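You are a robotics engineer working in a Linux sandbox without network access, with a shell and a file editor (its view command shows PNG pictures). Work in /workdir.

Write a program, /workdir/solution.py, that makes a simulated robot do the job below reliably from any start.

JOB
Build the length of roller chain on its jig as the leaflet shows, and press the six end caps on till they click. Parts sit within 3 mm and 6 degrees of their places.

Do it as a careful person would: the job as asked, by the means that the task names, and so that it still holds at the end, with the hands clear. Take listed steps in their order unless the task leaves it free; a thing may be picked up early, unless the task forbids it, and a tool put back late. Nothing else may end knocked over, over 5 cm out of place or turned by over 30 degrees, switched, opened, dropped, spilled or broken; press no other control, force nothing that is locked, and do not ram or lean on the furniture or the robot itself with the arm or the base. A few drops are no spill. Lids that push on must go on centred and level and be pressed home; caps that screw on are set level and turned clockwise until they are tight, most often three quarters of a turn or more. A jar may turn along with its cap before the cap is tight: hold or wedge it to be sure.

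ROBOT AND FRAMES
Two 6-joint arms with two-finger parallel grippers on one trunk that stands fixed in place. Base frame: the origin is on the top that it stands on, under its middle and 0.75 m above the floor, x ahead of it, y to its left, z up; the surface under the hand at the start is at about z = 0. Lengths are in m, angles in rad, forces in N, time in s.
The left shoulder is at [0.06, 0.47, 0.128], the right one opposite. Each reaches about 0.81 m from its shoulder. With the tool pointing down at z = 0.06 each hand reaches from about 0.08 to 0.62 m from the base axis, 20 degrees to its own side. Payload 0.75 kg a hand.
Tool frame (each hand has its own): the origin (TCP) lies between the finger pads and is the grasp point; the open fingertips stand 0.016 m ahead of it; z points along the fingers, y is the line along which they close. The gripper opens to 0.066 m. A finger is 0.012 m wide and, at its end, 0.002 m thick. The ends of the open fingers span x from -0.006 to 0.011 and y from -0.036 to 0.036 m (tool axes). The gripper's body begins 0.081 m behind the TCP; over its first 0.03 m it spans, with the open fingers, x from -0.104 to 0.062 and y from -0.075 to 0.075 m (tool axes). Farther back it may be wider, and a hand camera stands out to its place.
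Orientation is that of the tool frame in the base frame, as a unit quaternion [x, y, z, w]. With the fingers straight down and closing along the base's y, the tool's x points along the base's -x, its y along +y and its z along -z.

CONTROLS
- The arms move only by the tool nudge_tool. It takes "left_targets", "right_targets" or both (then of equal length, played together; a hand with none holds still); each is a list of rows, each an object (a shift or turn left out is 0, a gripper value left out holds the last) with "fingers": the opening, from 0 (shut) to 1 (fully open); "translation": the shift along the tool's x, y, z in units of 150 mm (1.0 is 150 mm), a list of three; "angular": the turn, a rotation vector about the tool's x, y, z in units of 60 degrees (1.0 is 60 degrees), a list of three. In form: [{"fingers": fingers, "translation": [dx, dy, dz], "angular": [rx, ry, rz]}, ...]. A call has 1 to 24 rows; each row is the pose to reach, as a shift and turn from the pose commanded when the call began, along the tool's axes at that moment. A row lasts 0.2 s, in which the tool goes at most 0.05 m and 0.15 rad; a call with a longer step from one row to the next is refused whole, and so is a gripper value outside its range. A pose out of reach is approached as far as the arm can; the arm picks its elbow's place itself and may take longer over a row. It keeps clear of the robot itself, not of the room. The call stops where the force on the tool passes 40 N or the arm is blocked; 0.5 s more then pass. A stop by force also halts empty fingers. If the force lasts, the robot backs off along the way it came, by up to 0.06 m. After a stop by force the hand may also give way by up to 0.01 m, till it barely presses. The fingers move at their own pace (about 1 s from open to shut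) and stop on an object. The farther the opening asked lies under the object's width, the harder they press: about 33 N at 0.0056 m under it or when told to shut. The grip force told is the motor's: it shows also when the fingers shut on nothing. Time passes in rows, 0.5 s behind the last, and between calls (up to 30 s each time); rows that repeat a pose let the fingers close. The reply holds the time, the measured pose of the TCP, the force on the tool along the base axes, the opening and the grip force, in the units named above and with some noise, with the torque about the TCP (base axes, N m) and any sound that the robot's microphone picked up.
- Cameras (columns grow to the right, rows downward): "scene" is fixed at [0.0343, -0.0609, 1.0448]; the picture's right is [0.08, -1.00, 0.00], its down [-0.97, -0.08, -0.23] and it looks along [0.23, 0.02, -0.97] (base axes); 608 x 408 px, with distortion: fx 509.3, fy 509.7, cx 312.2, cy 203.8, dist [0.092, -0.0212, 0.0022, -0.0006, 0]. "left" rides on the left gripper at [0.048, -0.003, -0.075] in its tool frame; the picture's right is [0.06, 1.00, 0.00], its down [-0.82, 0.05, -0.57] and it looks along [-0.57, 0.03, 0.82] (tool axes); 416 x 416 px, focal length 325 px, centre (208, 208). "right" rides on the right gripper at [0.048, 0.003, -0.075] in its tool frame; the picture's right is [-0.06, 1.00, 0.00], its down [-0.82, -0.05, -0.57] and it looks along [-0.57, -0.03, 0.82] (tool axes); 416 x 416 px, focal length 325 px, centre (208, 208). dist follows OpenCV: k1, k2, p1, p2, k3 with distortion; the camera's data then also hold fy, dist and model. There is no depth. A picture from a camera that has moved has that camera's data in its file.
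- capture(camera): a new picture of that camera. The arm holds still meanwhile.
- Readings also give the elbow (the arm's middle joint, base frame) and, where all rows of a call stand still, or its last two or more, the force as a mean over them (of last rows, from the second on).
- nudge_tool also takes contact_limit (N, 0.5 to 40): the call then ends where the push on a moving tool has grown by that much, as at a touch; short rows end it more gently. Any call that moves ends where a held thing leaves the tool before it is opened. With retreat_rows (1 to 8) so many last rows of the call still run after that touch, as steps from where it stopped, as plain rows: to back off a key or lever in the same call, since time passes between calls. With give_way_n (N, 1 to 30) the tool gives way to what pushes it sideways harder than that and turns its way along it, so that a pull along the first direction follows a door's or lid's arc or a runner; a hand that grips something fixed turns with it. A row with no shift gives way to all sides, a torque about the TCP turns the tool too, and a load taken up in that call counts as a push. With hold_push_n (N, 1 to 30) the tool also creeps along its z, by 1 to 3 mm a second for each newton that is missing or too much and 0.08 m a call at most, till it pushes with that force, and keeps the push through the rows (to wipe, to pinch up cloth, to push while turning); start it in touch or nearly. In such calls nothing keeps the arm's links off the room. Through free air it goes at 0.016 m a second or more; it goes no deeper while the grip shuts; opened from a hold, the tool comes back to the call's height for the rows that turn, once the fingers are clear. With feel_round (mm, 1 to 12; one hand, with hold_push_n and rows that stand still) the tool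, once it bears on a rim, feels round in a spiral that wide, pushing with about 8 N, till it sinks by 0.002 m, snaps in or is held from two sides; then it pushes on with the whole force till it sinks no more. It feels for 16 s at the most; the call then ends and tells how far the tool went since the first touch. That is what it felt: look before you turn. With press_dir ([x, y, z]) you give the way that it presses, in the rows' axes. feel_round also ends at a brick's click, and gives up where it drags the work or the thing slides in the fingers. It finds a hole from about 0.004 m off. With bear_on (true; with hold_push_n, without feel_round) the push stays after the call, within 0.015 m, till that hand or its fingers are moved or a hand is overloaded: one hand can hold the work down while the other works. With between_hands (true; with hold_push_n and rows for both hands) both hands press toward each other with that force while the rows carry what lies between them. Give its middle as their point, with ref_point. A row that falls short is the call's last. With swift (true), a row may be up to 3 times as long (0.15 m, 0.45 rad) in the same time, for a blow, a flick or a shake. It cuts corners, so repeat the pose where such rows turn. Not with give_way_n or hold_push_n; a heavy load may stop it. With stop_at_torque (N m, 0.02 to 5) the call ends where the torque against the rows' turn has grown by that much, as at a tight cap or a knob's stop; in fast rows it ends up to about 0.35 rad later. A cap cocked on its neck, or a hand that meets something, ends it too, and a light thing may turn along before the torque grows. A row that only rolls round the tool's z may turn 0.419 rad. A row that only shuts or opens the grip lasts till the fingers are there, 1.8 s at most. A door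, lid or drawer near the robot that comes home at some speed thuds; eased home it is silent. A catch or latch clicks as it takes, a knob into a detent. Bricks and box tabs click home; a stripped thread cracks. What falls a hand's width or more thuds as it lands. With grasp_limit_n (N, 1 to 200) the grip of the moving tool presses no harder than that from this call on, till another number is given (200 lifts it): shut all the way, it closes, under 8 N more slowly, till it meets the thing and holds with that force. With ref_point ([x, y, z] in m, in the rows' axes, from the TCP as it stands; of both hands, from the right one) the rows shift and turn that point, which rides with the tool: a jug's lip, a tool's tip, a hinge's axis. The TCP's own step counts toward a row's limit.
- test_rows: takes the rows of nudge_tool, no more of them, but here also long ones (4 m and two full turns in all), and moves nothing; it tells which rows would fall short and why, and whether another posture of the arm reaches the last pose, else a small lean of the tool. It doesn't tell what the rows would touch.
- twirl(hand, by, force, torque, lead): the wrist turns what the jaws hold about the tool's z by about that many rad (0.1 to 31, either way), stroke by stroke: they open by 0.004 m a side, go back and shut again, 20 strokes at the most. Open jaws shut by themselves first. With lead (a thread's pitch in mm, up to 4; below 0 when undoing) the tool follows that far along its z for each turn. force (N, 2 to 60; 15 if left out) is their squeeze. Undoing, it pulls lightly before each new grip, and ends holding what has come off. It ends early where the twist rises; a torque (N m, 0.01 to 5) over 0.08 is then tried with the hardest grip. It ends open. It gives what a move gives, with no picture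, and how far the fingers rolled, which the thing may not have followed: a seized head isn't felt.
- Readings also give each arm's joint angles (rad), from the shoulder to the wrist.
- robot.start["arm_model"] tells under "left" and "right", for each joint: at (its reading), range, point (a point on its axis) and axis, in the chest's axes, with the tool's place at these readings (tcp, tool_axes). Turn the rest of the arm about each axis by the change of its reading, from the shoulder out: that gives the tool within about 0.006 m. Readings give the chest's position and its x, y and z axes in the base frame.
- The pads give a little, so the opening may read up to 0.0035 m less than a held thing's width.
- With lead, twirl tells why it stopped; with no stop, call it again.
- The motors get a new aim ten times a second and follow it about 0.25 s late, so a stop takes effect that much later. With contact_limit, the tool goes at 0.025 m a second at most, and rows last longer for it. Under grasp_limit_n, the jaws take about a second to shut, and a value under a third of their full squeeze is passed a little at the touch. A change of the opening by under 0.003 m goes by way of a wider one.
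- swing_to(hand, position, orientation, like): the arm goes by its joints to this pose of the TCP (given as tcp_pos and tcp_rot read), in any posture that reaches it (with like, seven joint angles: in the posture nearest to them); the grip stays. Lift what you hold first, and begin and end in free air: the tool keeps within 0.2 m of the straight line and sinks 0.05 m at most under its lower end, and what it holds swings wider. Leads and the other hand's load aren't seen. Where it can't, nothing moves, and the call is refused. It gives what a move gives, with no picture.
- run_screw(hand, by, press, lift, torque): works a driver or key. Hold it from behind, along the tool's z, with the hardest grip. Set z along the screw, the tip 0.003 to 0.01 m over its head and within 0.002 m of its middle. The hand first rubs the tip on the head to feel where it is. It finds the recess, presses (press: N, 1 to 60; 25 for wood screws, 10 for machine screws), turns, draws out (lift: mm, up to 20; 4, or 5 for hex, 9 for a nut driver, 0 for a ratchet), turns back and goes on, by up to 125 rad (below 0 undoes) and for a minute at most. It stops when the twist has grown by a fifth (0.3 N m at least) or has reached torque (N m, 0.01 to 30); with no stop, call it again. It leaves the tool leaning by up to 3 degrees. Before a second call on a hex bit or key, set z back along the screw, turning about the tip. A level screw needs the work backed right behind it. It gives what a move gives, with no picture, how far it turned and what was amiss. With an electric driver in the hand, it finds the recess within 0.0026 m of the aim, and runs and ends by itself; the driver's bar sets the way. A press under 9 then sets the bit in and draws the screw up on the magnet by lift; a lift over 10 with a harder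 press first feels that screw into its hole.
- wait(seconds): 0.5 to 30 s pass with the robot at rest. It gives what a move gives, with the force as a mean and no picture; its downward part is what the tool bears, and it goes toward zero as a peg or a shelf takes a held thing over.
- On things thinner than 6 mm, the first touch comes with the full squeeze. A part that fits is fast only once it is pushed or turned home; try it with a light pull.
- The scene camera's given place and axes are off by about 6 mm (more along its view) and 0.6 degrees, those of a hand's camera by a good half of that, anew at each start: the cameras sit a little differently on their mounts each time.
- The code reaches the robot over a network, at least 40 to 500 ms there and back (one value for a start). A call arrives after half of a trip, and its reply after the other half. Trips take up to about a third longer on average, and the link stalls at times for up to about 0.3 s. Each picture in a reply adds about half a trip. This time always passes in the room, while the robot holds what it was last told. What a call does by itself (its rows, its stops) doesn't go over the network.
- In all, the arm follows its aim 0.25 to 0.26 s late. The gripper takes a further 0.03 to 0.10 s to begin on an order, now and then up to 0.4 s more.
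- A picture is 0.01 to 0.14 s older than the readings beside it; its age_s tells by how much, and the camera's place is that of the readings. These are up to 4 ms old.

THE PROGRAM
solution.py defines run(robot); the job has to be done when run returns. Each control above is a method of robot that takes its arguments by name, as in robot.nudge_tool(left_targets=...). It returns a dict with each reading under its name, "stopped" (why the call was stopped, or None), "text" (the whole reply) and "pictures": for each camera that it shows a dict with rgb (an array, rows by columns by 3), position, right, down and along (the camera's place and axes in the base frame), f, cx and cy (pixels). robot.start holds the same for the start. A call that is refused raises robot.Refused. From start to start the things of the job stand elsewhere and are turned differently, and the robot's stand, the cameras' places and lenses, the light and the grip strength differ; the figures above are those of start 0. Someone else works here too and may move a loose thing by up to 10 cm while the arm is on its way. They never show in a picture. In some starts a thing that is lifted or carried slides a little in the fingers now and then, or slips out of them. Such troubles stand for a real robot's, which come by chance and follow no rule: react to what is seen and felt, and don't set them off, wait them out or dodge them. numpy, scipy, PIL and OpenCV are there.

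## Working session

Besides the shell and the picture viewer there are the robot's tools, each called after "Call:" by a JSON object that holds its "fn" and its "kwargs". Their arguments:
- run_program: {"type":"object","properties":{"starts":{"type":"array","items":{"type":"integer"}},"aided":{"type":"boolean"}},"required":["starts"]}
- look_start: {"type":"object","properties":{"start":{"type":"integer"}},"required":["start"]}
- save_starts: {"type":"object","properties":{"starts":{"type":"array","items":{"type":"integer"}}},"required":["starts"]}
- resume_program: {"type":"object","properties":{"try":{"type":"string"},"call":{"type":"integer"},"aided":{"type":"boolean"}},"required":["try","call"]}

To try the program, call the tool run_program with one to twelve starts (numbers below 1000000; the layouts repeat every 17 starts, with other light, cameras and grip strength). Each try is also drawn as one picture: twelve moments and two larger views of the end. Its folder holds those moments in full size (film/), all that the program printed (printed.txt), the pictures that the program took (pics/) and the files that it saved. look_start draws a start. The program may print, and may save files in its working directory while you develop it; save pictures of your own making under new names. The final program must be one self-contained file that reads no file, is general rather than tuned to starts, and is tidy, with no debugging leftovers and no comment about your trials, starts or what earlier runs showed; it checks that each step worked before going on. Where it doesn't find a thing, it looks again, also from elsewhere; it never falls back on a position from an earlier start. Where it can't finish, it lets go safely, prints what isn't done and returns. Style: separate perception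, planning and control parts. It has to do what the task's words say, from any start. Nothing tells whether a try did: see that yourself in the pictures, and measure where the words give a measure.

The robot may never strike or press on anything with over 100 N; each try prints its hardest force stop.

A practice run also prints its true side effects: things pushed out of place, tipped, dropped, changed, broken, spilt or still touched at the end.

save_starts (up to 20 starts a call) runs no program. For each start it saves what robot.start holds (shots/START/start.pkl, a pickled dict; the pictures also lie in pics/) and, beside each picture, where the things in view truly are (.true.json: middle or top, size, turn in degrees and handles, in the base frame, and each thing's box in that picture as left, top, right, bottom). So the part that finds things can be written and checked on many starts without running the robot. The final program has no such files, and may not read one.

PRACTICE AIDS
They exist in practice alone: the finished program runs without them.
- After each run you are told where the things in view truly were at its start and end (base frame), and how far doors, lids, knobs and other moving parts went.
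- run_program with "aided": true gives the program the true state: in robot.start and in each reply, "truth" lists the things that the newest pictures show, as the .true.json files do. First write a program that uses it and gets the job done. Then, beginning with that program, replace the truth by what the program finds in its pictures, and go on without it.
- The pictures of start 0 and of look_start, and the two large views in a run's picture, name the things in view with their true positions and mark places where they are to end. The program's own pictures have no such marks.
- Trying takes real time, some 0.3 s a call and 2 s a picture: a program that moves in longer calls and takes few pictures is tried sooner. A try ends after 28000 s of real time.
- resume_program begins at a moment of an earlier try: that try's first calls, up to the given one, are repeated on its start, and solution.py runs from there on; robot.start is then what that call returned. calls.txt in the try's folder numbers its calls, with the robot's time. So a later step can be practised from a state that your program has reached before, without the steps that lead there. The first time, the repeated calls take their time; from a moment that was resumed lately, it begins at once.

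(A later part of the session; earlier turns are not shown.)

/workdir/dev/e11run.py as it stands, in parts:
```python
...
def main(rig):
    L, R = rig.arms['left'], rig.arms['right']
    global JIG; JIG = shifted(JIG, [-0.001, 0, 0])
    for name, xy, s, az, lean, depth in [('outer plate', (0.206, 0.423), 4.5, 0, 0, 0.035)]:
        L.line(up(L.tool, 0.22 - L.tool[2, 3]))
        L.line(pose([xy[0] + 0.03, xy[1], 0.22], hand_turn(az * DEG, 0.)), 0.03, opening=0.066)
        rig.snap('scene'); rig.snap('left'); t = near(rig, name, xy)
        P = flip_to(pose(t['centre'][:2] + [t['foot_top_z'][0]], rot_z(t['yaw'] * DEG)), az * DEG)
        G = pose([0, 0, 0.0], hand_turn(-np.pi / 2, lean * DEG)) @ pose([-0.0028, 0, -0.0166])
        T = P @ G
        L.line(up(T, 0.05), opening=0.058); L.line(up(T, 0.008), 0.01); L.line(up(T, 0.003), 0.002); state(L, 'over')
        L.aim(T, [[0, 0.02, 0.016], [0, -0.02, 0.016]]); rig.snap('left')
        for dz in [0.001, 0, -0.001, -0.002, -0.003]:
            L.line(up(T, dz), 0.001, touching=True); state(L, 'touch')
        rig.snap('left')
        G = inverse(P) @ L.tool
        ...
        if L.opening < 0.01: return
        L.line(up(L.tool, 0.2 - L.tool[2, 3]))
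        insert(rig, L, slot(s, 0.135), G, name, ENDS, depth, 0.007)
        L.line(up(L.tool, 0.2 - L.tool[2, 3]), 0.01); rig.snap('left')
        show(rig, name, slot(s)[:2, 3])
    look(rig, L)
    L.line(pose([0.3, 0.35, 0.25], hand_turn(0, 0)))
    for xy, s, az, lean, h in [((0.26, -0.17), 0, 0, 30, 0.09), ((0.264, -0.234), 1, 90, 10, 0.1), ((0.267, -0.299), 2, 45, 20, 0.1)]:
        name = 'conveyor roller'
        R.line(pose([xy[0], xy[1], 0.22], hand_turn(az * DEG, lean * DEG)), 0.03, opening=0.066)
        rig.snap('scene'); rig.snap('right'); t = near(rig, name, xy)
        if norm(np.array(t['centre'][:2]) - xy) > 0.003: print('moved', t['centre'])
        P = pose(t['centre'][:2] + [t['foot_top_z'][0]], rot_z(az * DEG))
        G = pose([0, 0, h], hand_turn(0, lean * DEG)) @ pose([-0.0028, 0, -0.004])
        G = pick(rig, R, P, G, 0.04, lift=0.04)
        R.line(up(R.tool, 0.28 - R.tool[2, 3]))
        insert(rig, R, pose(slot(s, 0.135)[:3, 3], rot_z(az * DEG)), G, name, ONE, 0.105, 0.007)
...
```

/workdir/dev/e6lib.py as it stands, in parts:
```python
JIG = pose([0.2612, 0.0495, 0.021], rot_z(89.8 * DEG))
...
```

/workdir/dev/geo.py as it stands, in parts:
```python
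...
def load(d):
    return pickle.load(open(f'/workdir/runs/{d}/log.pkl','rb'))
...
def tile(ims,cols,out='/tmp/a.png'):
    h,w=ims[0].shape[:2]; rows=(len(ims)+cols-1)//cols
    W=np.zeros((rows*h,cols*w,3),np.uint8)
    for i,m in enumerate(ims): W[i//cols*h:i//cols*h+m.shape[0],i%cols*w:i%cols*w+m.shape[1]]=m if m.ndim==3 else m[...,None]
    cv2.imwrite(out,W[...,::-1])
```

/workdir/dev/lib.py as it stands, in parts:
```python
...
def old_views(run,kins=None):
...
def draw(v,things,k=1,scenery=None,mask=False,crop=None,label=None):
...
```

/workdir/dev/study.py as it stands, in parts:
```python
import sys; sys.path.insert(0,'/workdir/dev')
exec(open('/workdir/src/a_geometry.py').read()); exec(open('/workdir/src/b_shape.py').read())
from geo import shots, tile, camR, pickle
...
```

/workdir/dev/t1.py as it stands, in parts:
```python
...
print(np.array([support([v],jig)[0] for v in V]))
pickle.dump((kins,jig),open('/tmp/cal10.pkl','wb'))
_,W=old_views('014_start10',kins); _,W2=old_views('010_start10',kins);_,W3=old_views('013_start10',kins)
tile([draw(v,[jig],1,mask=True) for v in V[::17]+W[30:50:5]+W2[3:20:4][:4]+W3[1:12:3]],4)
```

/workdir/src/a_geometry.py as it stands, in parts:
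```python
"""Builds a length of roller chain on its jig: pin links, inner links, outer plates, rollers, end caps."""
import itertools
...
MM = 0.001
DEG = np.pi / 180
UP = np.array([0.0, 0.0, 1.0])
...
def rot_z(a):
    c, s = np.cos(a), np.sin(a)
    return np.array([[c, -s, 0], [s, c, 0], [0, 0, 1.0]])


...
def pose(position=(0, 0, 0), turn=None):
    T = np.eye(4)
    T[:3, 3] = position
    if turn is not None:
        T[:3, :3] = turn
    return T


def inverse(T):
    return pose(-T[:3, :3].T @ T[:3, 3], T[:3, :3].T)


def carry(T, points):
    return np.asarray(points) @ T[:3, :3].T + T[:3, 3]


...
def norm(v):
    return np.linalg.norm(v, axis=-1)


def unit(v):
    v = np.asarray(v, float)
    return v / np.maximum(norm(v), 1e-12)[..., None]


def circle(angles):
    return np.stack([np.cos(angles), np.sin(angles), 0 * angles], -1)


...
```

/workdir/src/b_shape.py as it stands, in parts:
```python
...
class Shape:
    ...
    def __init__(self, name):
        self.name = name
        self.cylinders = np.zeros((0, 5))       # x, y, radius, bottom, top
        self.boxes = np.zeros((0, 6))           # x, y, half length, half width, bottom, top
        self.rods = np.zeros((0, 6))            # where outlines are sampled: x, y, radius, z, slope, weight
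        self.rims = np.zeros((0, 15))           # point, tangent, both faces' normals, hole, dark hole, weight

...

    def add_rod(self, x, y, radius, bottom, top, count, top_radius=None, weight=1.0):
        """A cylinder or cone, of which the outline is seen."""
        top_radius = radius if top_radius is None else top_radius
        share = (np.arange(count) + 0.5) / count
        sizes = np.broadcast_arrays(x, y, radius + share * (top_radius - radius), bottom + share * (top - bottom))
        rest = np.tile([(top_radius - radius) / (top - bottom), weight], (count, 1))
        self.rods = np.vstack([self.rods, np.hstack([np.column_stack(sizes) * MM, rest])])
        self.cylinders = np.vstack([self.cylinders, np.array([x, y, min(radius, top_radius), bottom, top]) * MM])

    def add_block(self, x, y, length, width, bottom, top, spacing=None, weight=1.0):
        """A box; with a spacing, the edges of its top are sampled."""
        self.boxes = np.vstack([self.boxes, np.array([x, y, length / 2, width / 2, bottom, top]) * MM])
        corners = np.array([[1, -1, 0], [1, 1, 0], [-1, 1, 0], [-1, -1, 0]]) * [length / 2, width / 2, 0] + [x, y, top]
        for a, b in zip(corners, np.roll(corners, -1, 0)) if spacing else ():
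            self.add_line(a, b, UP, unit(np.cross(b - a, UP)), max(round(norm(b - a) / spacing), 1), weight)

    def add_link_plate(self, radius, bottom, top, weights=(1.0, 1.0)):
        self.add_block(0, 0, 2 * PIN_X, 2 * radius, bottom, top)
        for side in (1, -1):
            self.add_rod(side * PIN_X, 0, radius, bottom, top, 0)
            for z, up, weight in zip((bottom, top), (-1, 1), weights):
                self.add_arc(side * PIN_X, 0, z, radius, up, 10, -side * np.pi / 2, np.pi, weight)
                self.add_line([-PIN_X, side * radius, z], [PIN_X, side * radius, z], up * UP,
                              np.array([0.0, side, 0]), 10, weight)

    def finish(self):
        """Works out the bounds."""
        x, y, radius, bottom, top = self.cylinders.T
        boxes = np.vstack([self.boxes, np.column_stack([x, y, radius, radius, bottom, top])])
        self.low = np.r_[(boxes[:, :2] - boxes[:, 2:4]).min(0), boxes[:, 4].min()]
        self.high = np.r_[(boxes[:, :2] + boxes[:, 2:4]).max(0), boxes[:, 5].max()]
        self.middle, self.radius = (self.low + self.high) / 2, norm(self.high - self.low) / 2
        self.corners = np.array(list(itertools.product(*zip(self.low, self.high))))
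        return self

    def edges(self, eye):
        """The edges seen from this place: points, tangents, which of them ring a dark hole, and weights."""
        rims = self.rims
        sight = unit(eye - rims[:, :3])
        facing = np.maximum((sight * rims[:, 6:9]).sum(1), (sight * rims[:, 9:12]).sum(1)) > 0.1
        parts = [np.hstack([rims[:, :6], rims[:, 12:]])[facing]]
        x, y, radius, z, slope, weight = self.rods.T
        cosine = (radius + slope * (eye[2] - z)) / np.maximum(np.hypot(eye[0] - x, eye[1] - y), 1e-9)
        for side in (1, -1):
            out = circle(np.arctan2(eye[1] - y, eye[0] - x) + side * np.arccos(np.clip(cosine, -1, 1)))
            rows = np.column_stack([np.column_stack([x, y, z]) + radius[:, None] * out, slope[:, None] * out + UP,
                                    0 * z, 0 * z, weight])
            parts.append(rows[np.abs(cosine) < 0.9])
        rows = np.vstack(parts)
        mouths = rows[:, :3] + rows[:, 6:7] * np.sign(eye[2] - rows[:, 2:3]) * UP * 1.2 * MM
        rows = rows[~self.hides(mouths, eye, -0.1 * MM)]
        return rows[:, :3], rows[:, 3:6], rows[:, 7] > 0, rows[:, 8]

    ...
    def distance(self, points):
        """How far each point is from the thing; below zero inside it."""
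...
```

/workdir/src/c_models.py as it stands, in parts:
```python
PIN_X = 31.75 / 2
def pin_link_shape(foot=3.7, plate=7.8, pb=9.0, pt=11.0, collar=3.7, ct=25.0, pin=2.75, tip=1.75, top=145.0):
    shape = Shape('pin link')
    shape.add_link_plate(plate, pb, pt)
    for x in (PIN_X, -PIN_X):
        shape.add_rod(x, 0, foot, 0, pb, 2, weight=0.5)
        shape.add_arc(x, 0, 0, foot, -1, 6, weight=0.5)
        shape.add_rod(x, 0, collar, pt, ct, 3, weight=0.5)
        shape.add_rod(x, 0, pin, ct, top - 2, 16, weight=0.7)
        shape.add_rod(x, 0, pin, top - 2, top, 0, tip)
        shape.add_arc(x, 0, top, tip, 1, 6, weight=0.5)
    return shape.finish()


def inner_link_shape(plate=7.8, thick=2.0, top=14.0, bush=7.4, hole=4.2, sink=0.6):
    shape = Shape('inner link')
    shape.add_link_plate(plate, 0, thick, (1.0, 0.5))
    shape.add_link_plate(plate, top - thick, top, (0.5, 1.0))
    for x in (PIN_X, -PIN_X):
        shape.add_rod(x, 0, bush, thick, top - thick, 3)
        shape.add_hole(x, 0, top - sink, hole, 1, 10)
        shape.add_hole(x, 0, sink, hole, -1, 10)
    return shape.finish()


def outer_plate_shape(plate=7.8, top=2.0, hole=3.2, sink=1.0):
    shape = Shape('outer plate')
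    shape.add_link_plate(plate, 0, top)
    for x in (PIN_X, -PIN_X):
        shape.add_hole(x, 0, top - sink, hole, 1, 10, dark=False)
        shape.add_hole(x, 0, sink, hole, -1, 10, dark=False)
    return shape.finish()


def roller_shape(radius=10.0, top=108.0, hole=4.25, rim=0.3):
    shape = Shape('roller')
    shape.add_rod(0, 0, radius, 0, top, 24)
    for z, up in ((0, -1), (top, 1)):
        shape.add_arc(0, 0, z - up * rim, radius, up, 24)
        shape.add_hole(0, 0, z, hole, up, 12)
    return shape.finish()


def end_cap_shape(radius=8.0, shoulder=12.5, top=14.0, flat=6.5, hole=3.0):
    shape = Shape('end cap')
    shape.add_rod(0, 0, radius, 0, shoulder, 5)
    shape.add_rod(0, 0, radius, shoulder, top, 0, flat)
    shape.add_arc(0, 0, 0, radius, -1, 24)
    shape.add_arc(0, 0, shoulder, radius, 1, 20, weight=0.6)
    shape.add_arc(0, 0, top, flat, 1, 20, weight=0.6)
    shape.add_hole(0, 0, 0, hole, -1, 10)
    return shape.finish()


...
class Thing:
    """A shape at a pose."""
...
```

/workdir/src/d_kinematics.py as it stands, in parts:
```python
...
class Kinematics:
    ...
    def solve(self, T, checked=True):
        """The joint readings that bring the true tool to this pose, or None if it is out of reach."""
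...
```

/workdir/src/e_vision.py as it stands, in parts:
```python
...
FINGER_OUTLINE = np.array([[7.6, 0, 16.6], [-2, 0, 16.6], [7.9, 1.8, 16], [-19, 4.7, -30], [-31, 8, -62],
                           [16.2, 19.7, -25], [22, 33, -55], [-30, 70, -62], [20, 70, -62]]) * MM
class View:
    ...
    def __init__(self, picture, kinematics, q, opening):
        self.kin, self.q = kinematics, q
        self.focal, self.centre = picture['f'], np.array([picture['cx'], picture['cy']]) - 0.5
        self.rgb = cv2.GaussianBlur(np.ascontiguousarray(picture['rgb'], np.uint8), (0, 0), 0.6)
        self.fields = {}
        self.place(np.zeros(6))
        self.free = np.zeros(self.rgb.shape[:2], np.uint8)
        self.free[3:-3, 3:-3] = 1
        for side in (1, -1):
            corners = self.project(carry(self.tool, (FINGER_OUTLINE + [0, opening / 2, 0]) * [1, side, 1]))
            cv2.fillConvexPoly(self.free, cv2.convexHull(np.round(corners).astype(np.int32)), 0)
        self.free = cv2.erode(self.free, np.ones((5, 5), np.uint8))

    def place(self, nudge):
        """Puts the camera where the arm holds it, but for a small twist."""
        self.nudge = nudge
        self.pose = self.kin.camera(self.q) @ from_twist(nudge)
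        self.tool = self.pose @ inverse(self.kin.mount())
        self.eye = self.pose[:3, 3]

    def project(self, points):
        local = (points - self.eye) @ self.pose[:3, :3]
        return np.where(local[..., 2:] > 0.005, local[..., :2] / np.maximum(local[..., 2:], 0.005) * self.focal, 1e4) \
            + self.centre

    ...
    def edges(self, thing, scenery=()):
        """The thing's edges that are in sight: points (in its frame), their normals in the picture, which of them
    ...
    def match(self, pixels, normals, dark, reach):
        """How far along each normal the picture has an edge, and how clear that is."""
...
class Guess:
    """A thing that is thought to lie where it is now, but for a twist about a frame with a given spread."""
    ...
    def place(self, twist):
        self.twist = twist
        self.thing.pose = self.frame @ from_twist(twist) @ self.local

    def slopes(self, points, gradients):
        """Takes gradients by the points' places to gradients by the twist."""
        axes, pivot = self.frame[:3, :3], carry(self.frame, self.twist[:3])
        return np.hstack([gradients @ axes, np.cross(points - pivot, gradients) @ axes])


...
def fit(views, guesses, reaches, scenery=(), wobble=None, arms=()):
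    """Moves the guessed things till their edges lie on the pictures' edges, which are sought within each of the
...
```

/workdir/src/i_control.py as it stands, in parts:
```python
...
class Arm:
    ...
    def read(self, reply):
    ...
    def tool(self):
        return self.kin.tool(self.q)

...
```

View /tmp/a.png

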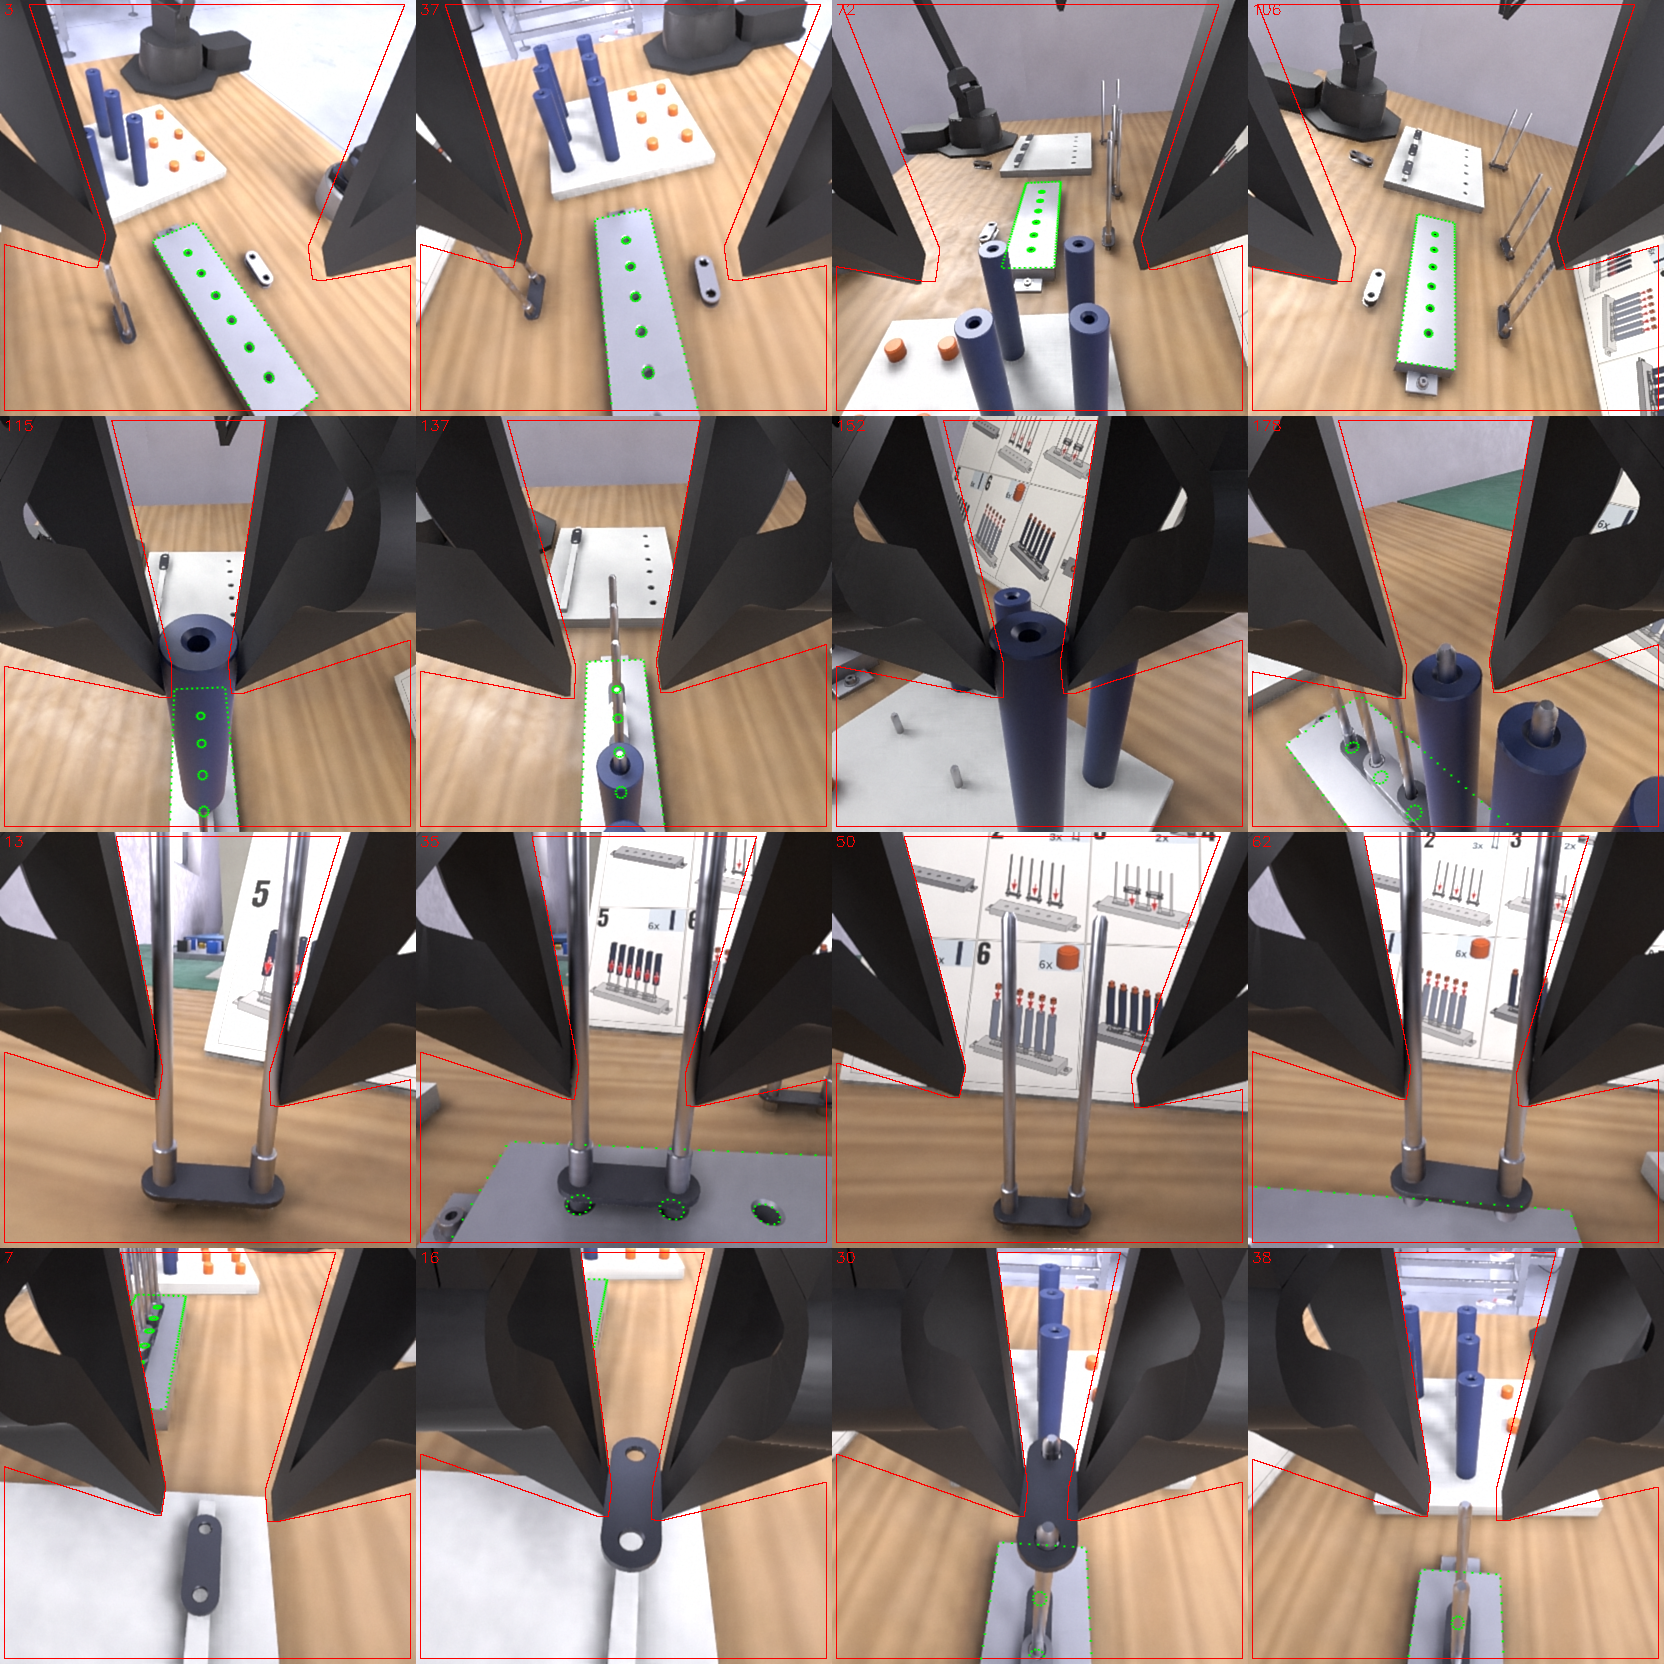

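```bash
cd /workdir; python3 - <<'E'
p='/workdir/src/e_vision.py'; s=open(p).read()
old=s[s.index("        self.kin, self.q = kinematics, q"):s.index("    def place(self, nudge):")]
new='''        self.kin, self.q, self.opening = kinematics, q, opening
        self.focal, self.centre = picture['f'], np.array([picture['cx'], picture['cy']]) - 0.5
        self.rgb = cv2.GaussianBlur(np.ascontiguousarray(picture['rgb'], np.uint8), (0, 0), 0.6)
        self.reset()

    def reset(self):
        """Places the camera and marks what the fingers leave free, by what is known of the arm by now."""
        self.place(np.zeros(6))
        self.fields = {}
        self.free = np.zeros(self.rgb.shape[:2], np.uint8)
        self.free[2:-2, 2:-2] = 1
        for side in (1, -1):
            corners = self.project(carry(self.tool, (FINGER_OUTLINE + [0, self.opening / 2, 0]) * [1, side, 1]))
            cv2.fillConvexPoly(self.free, cv2.convexHull(np.round(corners).astype(np.int32)), 0)
        self.free = cv2.erode(self.free, np.ones((5, 5), np.uint8))

'''
s=s.replace(old,new); open(p,'w').write(s)
E
cat > dev/t2.py <<'E'
from lib import *
import inspect
kins,jig=pickle.load(open('/tmp/cal10.pkl','rb')); jig.shape=JIG
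GA=jig.pose@inverse(pose([0.2601,0.0495,0],rot_z(-90.2*DEG)))
B={'pin link':pin_link_shape,'inner link':inner_link_shape,'outer plate':outer_plate_shape,'conveyor roller':roller_shape,'end cap':end_cap_shape}
SH={k:f() for k,f in B.items()}
groups={}
for run in ['009_start10','010_start10','013_start10','014_start10']:
    for v in old_views(run,kins)[1]:
        v.things=[jig]
        for t in v.truth or []:
            if t['tilt']>3: continue
            T=GA@pose(t['centre'][:2]+[t['foot_top_z'][0]],rot_z(t['yaw']*DEG)); sh=SH[t['name']]
            held=v.opening<0.06 and sh.distance(carry(inverse(T),v.tool[None,:3,3]))[0]<0.02
            key=(run,t['name'],v.n) if held else (run,t['name'],round(t['centre'][0]*200),round(t['centre'][1]*200),round(t['foot_top_z'][0]*500))
            g=groups.setdefault(key,dict(thing=Thing(sh,T),views=[],held=held,name=t['name']))
            v.things.append(g['thing'])
            if norm(g['thing'].middle-v.eye)<0.24 and len(v.edges(g['thing'])[0])>25: g['views'].append(v)
groups={k:g for k,g in groups.items() if g['views'] and (g['held'] or len(g['views'])>2)}
def alledges(sh,eye):
    x,y,radius,z,slope,weight=sh.rods.T; P=[sh.rims[:,:3]]
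    c=(radius+slope*(eye[2]-z))/np.hypot(eye[0]-x,eye[1]-y)
    for side in(1,-1): P.append(np.column_stack([x,y,z])+radius[:,None]*circle(np.arctan2(eye[1]-y,eye[0]-x)+side*np.arccos(np.clip(c,-1,1))))
    return np.vstack(P)
FIX={'pin link':['top','ct'],'inner link':['top'],'outer plate':[],'conveyor roller':['top'],'end cap':['hole']}
for name,f in B.items():
    par={k:p.default for k,p in inspect.signature(f).parameters.items()}; keys=[k for k in par if k not in FIX[name]]; p0=dict(par)
    G=[g for g in groups.values() if g['name']==name]
    for it,reach in enumerate([5,3,2.5,2,2,2]):
        sh=f(**par); D=[f(**{**par,k:par[k]+0.01}) for k in keys]; H=np.eye(len(keys))/1.0**2; b=-H@np.array([par[k]-p0[k] for k in keys]); rs=[]
        for g in G:
            th=g['thing']; th.shape=sh; sp=[.003]*3+[.05,.05,.05 if 'link' in name or 'plate' in name else 0]; gs=Guess(th,sp)
            fit(g['views'],[gs],[reach],scenery=[t for t in g['views'][0].things])
            A=[];r=[];w=[]
            for v in g['views']:
                P,n,dark,wt=v.edges(th,v.things)
                if len(P)<5: continue
                eye=carry(inverse(th.pose),v.eye); all0=alledges(sh,eye); ids=norm(P[:,None]-all0[None]).argmin(1)
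                X=carry(th.pose,P); u=v.project(X); d,c=v.match(u,n,dark,reach)
                K=np.array([((v.project(carry(th.pose,alledges(s2,eye)[ids]))-u)*n).sum(1)/0.01 for s2 in D]).T
                gr=np.array([((v.project(X+e*1e-5)-u)*n).sum(1)/1e-5 for e in np.eye(3)]).T
                A.append(np.c_[K,gs.slopes(X,gr)*sp]); r.append(d); w.append(wt*c/(1+(d/(0.4*reach))**2)**2)
            if not A: continue
            A=np.vstack(A); r=np.concatenate(r); w=np.concatenate(w); M=(A.T*w)@A; m=(A.T*w)@r; k=len(keys)
            Ci=np.linalg.inv(M[k:,k:]+np.eye(6)); H+=M[:k,:k]-M[:k,k:]@Ci@M[k:,:k]; b+=m[:k]-M[:k,k:]@Ci@m[k:]; rs.append(r[w>0.05])
        for k,dx in zip(keys,np.linalg.solve(H,b)): par[k]+=dx
    print(name,len(G),sum(g['held'] for g in G),{k:round(float(v),2) for k,v in par.items()},np.sqrt(np.diag(np.linalg.inv(H))),np.median(abs(np.concatenate(rs))))
ims=[]
for name in B:
    G=[g for g in groups.values() if g['name']==name and g['held']]
    for g in G[::max(1,len(G)//3)][:3]: ims.append(draw(g['views'][0],[g['thing']],2,crop=(carry(g['thing'].pose,[0,0,0.005 if name!='conveyor roller' else 0.08]),400)))
tile(ims,4)
E
cd dev; python3 t2.py
```

```text
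Traceback (most recent call last):
  File "/workdir/dev/t2.py", line 13, in <module>
    T=GA@pose(t['centre'][:2]+[t['foot_top_z'][0]],rot_z(t['yaw']*DEG)); sh=SH[t['name']]
                                                                            ~~^^^^^^^^^^^
KeyError: 'link holder'
```

View /tmp/a.png

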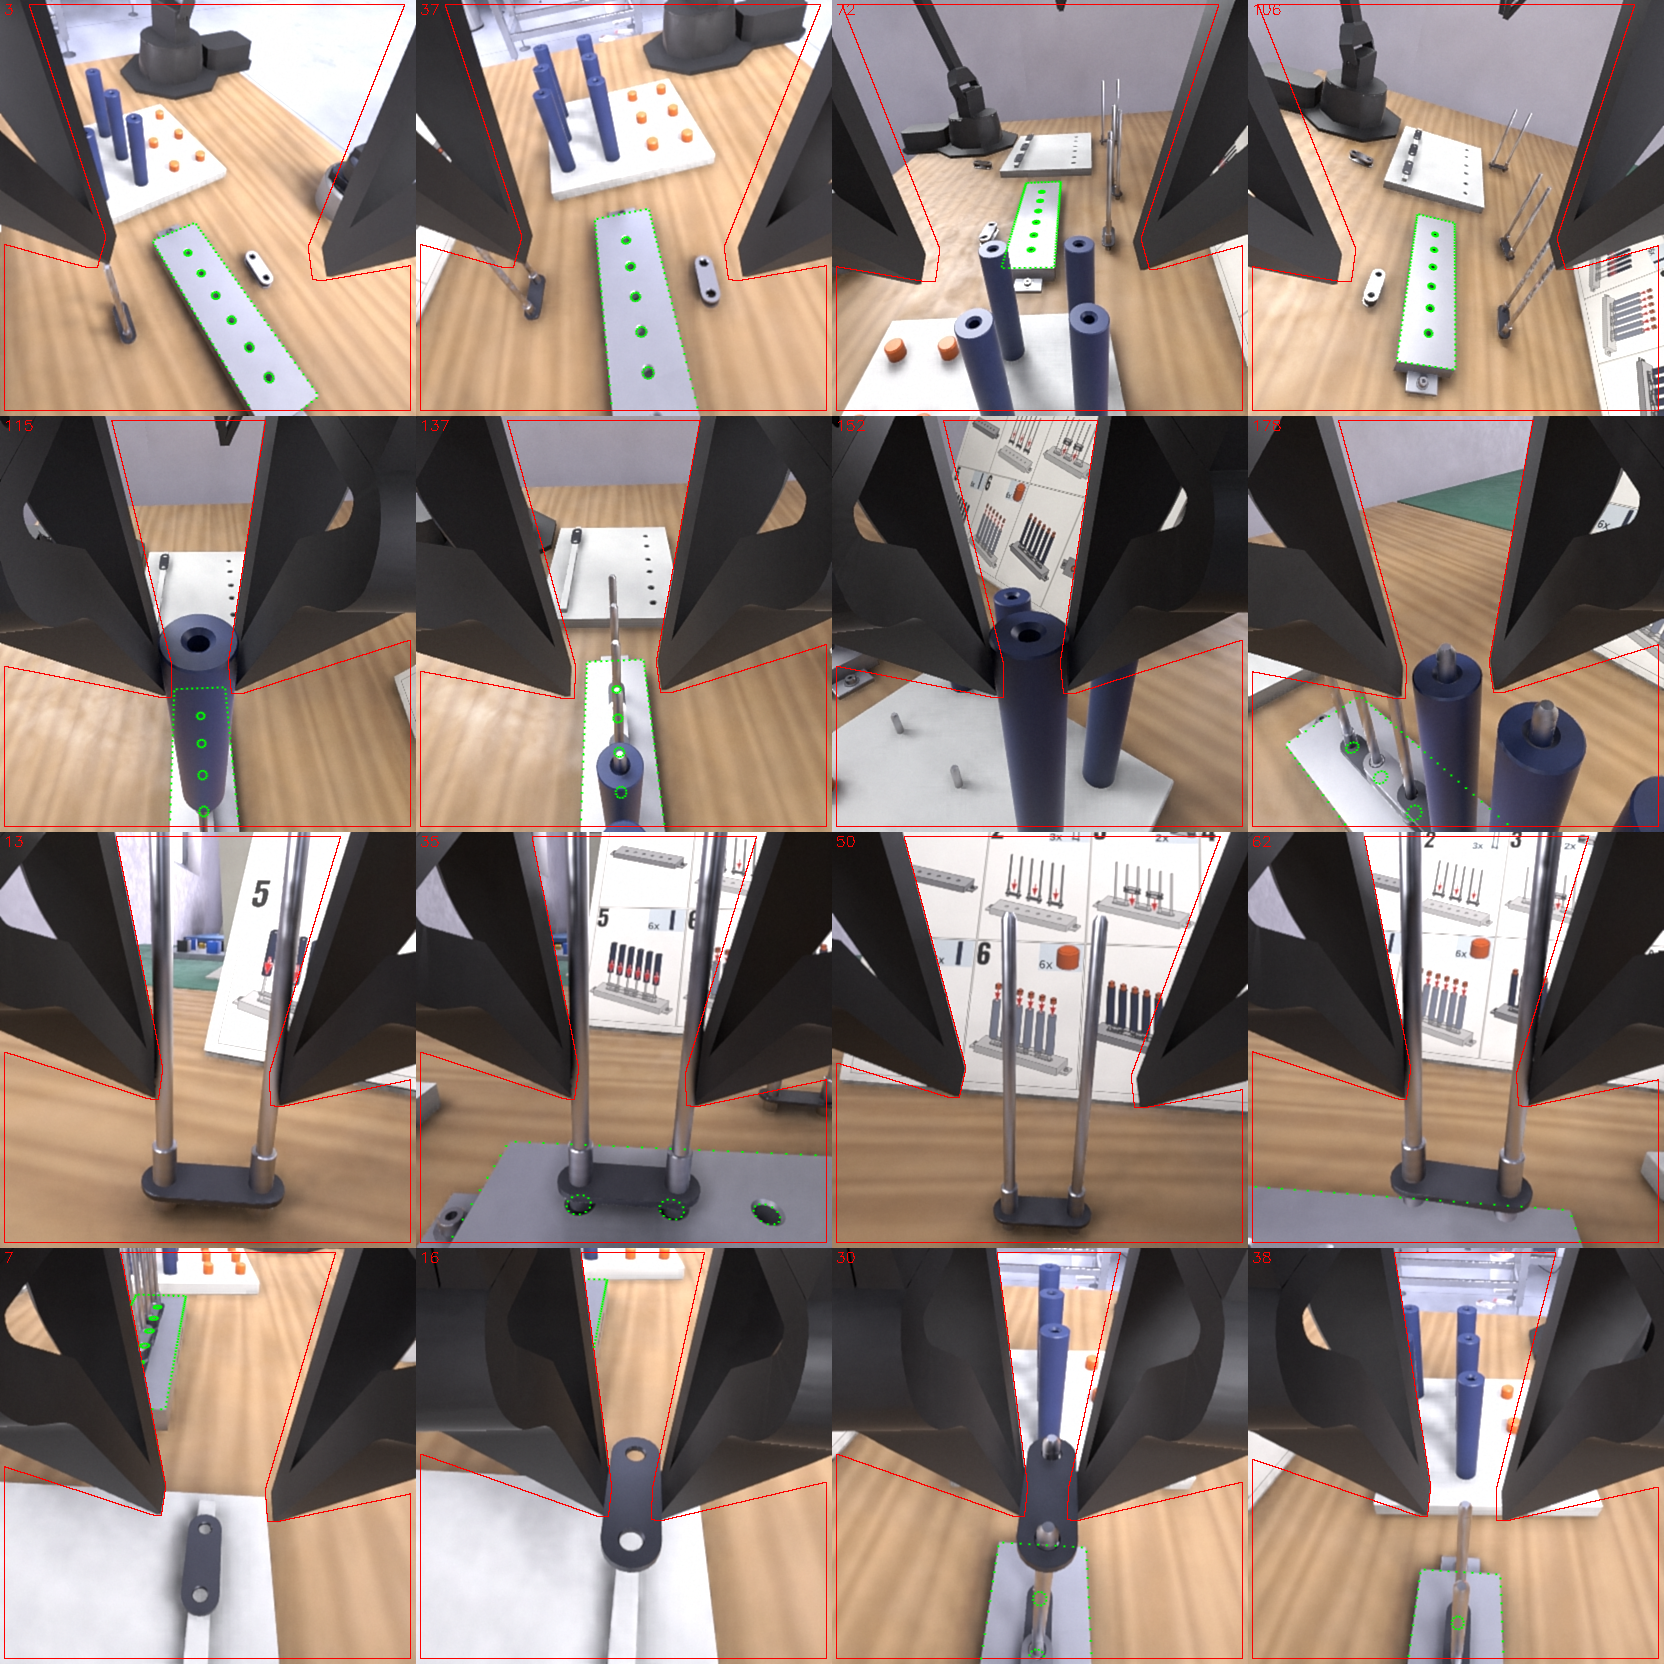

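```bash
cd /workdir/dev; sed -i "s/            if t\['tilt'\]>3: continue/            if t['name'] not in SH: OTHER.add(str(t)); continue\n            if t['tilt']>3: continue/; s/^groups={}/groups={}; OTHER=set()/" t2.py; echo "print(list(OTHER)[:3])" >> t2.py; python3 t2.py
```

```text
pin link 71 61 {'foot': 3.91, 'plate': 7.93, 'pb': 8.48, 'pt': 10.36, 'collar': 3.95, 'ct': 25.0, 'pin': 2.68, 'tip': 1.61, 'top': 145.0} [0.13 0.02 0.16 0.16 0.03 0.01 0.03] 0.26877108216285706
inner link 4 0 {'plate': 8.1, 'thick': 0.67, 'top': 14.0, 'bush': 7.48, 'hole': 4.7, 'sink': -0.43} [0.04 0.42 0.17 0.08 0.43] 0.31377188861370087
outer plate 21 17 {'plate': 8.05, 'top': 0.13, 'hole': 2.92, 'sink': 0.07} [0.03 0.13 0.03 0.1 ] 0.261396661400795
conveyor roller 32 24 {'radius': 10.29, 'top': 108.0, 'hole': 4.46, 'rim': 0.25} [0.01 0.02 0.05] 0.29162512719631195
end cap 19 16 {'radius': 7.89, 'shoulder': 11.87, 'top': 13.54, 'flat': 6.53, 'hole': 3.0} [0.03 0.11 0.11 0.04] 0.1739002913236618
["{'name': 'link holder', 'centre': [0.261, 0.35, 0.012], 'size': [0.23, 0.18, 0.024], 'yaw': -92.0, 'tilt': 0, 'foot_top_z': [0.0, 0.024]}"]
```

```bash
cd /workdir; python3 - <<'E'
p='/workdir/src/b_shape.py'; s=open(p).read()
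a=s.index("        self.rims = np.zeros((0, 15))"); b=s.index("    def add_rod(")
s=s[:a]+'''        self.rims = np.zeros((0, 16))           # point, tangent, both faces' normals, hole, dark hole, weights

    def add_rim(self, points, tangents, face, other_face, weights, hole=False, dark=False):
        """Edges between two faces. The weights hold where one of the faces is in sight, and where both are."""
        columns = np.broadcast_arrays(points * MM, tangents, face, other_face)
        self.rims = np.vstack([self.rims, np.hstack([*columns, np.tile([hole, dark, *weights], (len(points), 1))])])

    def add_line(self, a, b, face, other_face, count, weights):
        a, b = np.array(a, float), np.array(b, float)
        self.add_rim(a + (np.arange(count)[:, None] + 0.5) / count * (b - a), unit(b - a), face, other_face, weights)

    def add_arc(self, x, y, z, radius, up, count, weights, start=0.0, sweep=2 * np.pi):
        out = circle(start + sweep * (np.arange(count) + 0.5) / count)
        self.add_rim([x, y, z] + radius * out, np.cross(UP, out), up * UP, out, weights)

    def add_hole(self, x, y, z, radius, up, count, dark=True):
        """The mouth of a dark hole, or of one that is seen through."""
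        out = circle(2 * np.pi * (np.arange(count) + 0.5) / count)
        self.add_rim([x, y, z] + radius * out, np.cross(UP, out), up * UP, up * UP if dark else -out,
                     (1, float(dark)), True, dark)

'''+s[b:]
s=s.replace("max(round(norm(b - a) / spacing), 1), weight)","max(round(norm(b - a) / spacing), 1), (weight, weight))")
a=s.index("    def add_link_plate("); b=s.index("    def finish(")
s=s[:a]+'''    def add_link_plate(self, radius, bottom, top, bottom_weights, top_weights):
        self.add_block(0, 0, 2 * PIN_X, 2 * radius, bottom, top)
        for side in (1, -1):
            self.add_rod(side * PIN_X, 0, radius, bottom, top, 0)
            for z, up, weights in ((bottom, -1, bottom_weights), (top, 1, top_weights)):
                self.add_arc(side * PIN_X, 0, z, radius, up, 12, weights, -side * np.pi / 2, np.pi)
                self.add_line([-PIN_X, side * radius, z], [PIN_X, side * radius, z], up * UP,
                              np.array([0.0, side, 0]), 10, weights)

'''+s[b:]
a=s.index("        sight = unit(eye - rims[:, :3])"); b=s.index("        x, y, radius, z, slope, weight = self.rods.T")
s=s[:a]+'''        sight = unit(eye - rims[:, :3])
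        faces = sum((sight * rims[:, i:i + 3]).sum(1) > 0.02 for i in (6, 9))
        weights = np.choose(faces, [0, rims[:, 14], rims[:, 15]])
        parts = [np.column_stack([rims[:, :6], rims[:, 12:14], weights])[weights > 0]]
'''+s[b:]
s=s.replace("UP * 1.2 * MM","UP * 2.2 * MM")
open(p,'w').write(s)
p='/workdir/src/c_models.py'; s=open(p).read()
s=s.replace("shape.add_link_plate(plate, pb, pt)","shape.add_link_plate(plate, pb, pt, (1, 0), (1, 0))").replace("shape.add_arc(x, 0, 0, foot, -1, 6, weight=0.5)","shape.add_arc(x, 0, 0, foot, -1, 6, (0.5, 0))")
s=s.replace("shape.add_arc(x, 0, top, tip, 1, 6, weight=0.5)","shape.add_arc(x, 0, top, tip, 1, 8, (0.7, 0))\n        shape.add_arc(x, 0, ct, collar, 1, 8, (0, 0.3))")
s=s.replace("0, thick, (1.0, 0.5))","0, thick, (0.7, 0.7), (0.4, 0.2))").replace("top - thick, top, (0.5, 1.0))","top - thick, top, (0.4, 0.2), (1, 0.7))")
s=s.replace("shape.add_link_plate(plate, 0, top)","shape.add_link_plate(plate, 0, top, (1, 0), (1, 0))").replace("hole=3.2, sink=1.0","hole=3.0, sink=0.5")
s=s.replace("radius, up, 24)","radius, up, 24, (1, 0.5))").replace("radius, -1, 24)","radius, -1, 24, (1, 0.5))").replace("radius, 1, 20, weight=0.6)","radius, 1, 20, (0.6, 0.3))").replace("flat, 1, 20, weight=0.6)","flat, 1, 20, (0.8, 0.8))")
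s=s.replace("radius=10.0, top=108.0, hole=4.25","radius=10.2, top=108.0, hole=4.45")
open(p,'w').write(s)
E
cd dev; sed -i "s/'pin link':\['top','ct'\]/'pin link':['top']/" t2.py; python3 t2.py
```

```text
pin link 71 61 {'foot': 3.47, 'plate': 7.76, 'pb': 8.88, 'pt': 11.11, 'collar': 3.97, 'ct': 25.04, 'pin': 2.68, 'tip': 1.61, 'top': 145.0} [0.12 0.03 0.15 0.15 0.03 0.17 0.01 0.05] 0.2526029348373413
inner link 4 0 {'plate': 8.09, 'thick': 0.85, 'top': 14.0, 'bush': 7.46, 'hole': 4.71, 'sink': -0.48} [0.04 0.46 0.16 0.08 0.4 ] 0.3195364624261856
outer plate 21 17 {'plate': 7.89, 'top': 2.48, 'hole': 3.06, 'sink': 0.56} [0.04 0.2  0.04 0.15] 0.1840265840291977
conveyor roller 32 24 {'radius': 10.3, 'top': 108.0, 'hole': 4.48, 'rim': 0.32} [0.01 0.02 0.06] 0.28646717965602875
end cap 19 16 {'radius': 7.89, 'shoulder': 11.84, 'top': 13.54, 'flat': 6.55, 'hole': 3.0} [0.03 0.12 0.1  0.04] 0.17205529659986496
["{'name': 'link holder', 'centre': [0.261, 0.35, 0.012], 'size': [0.23, 0.18, 0.024], 'yaw': -92.0, 'tilt': 0, 'foot_top_z': [0.0, 0.024]}"]
```

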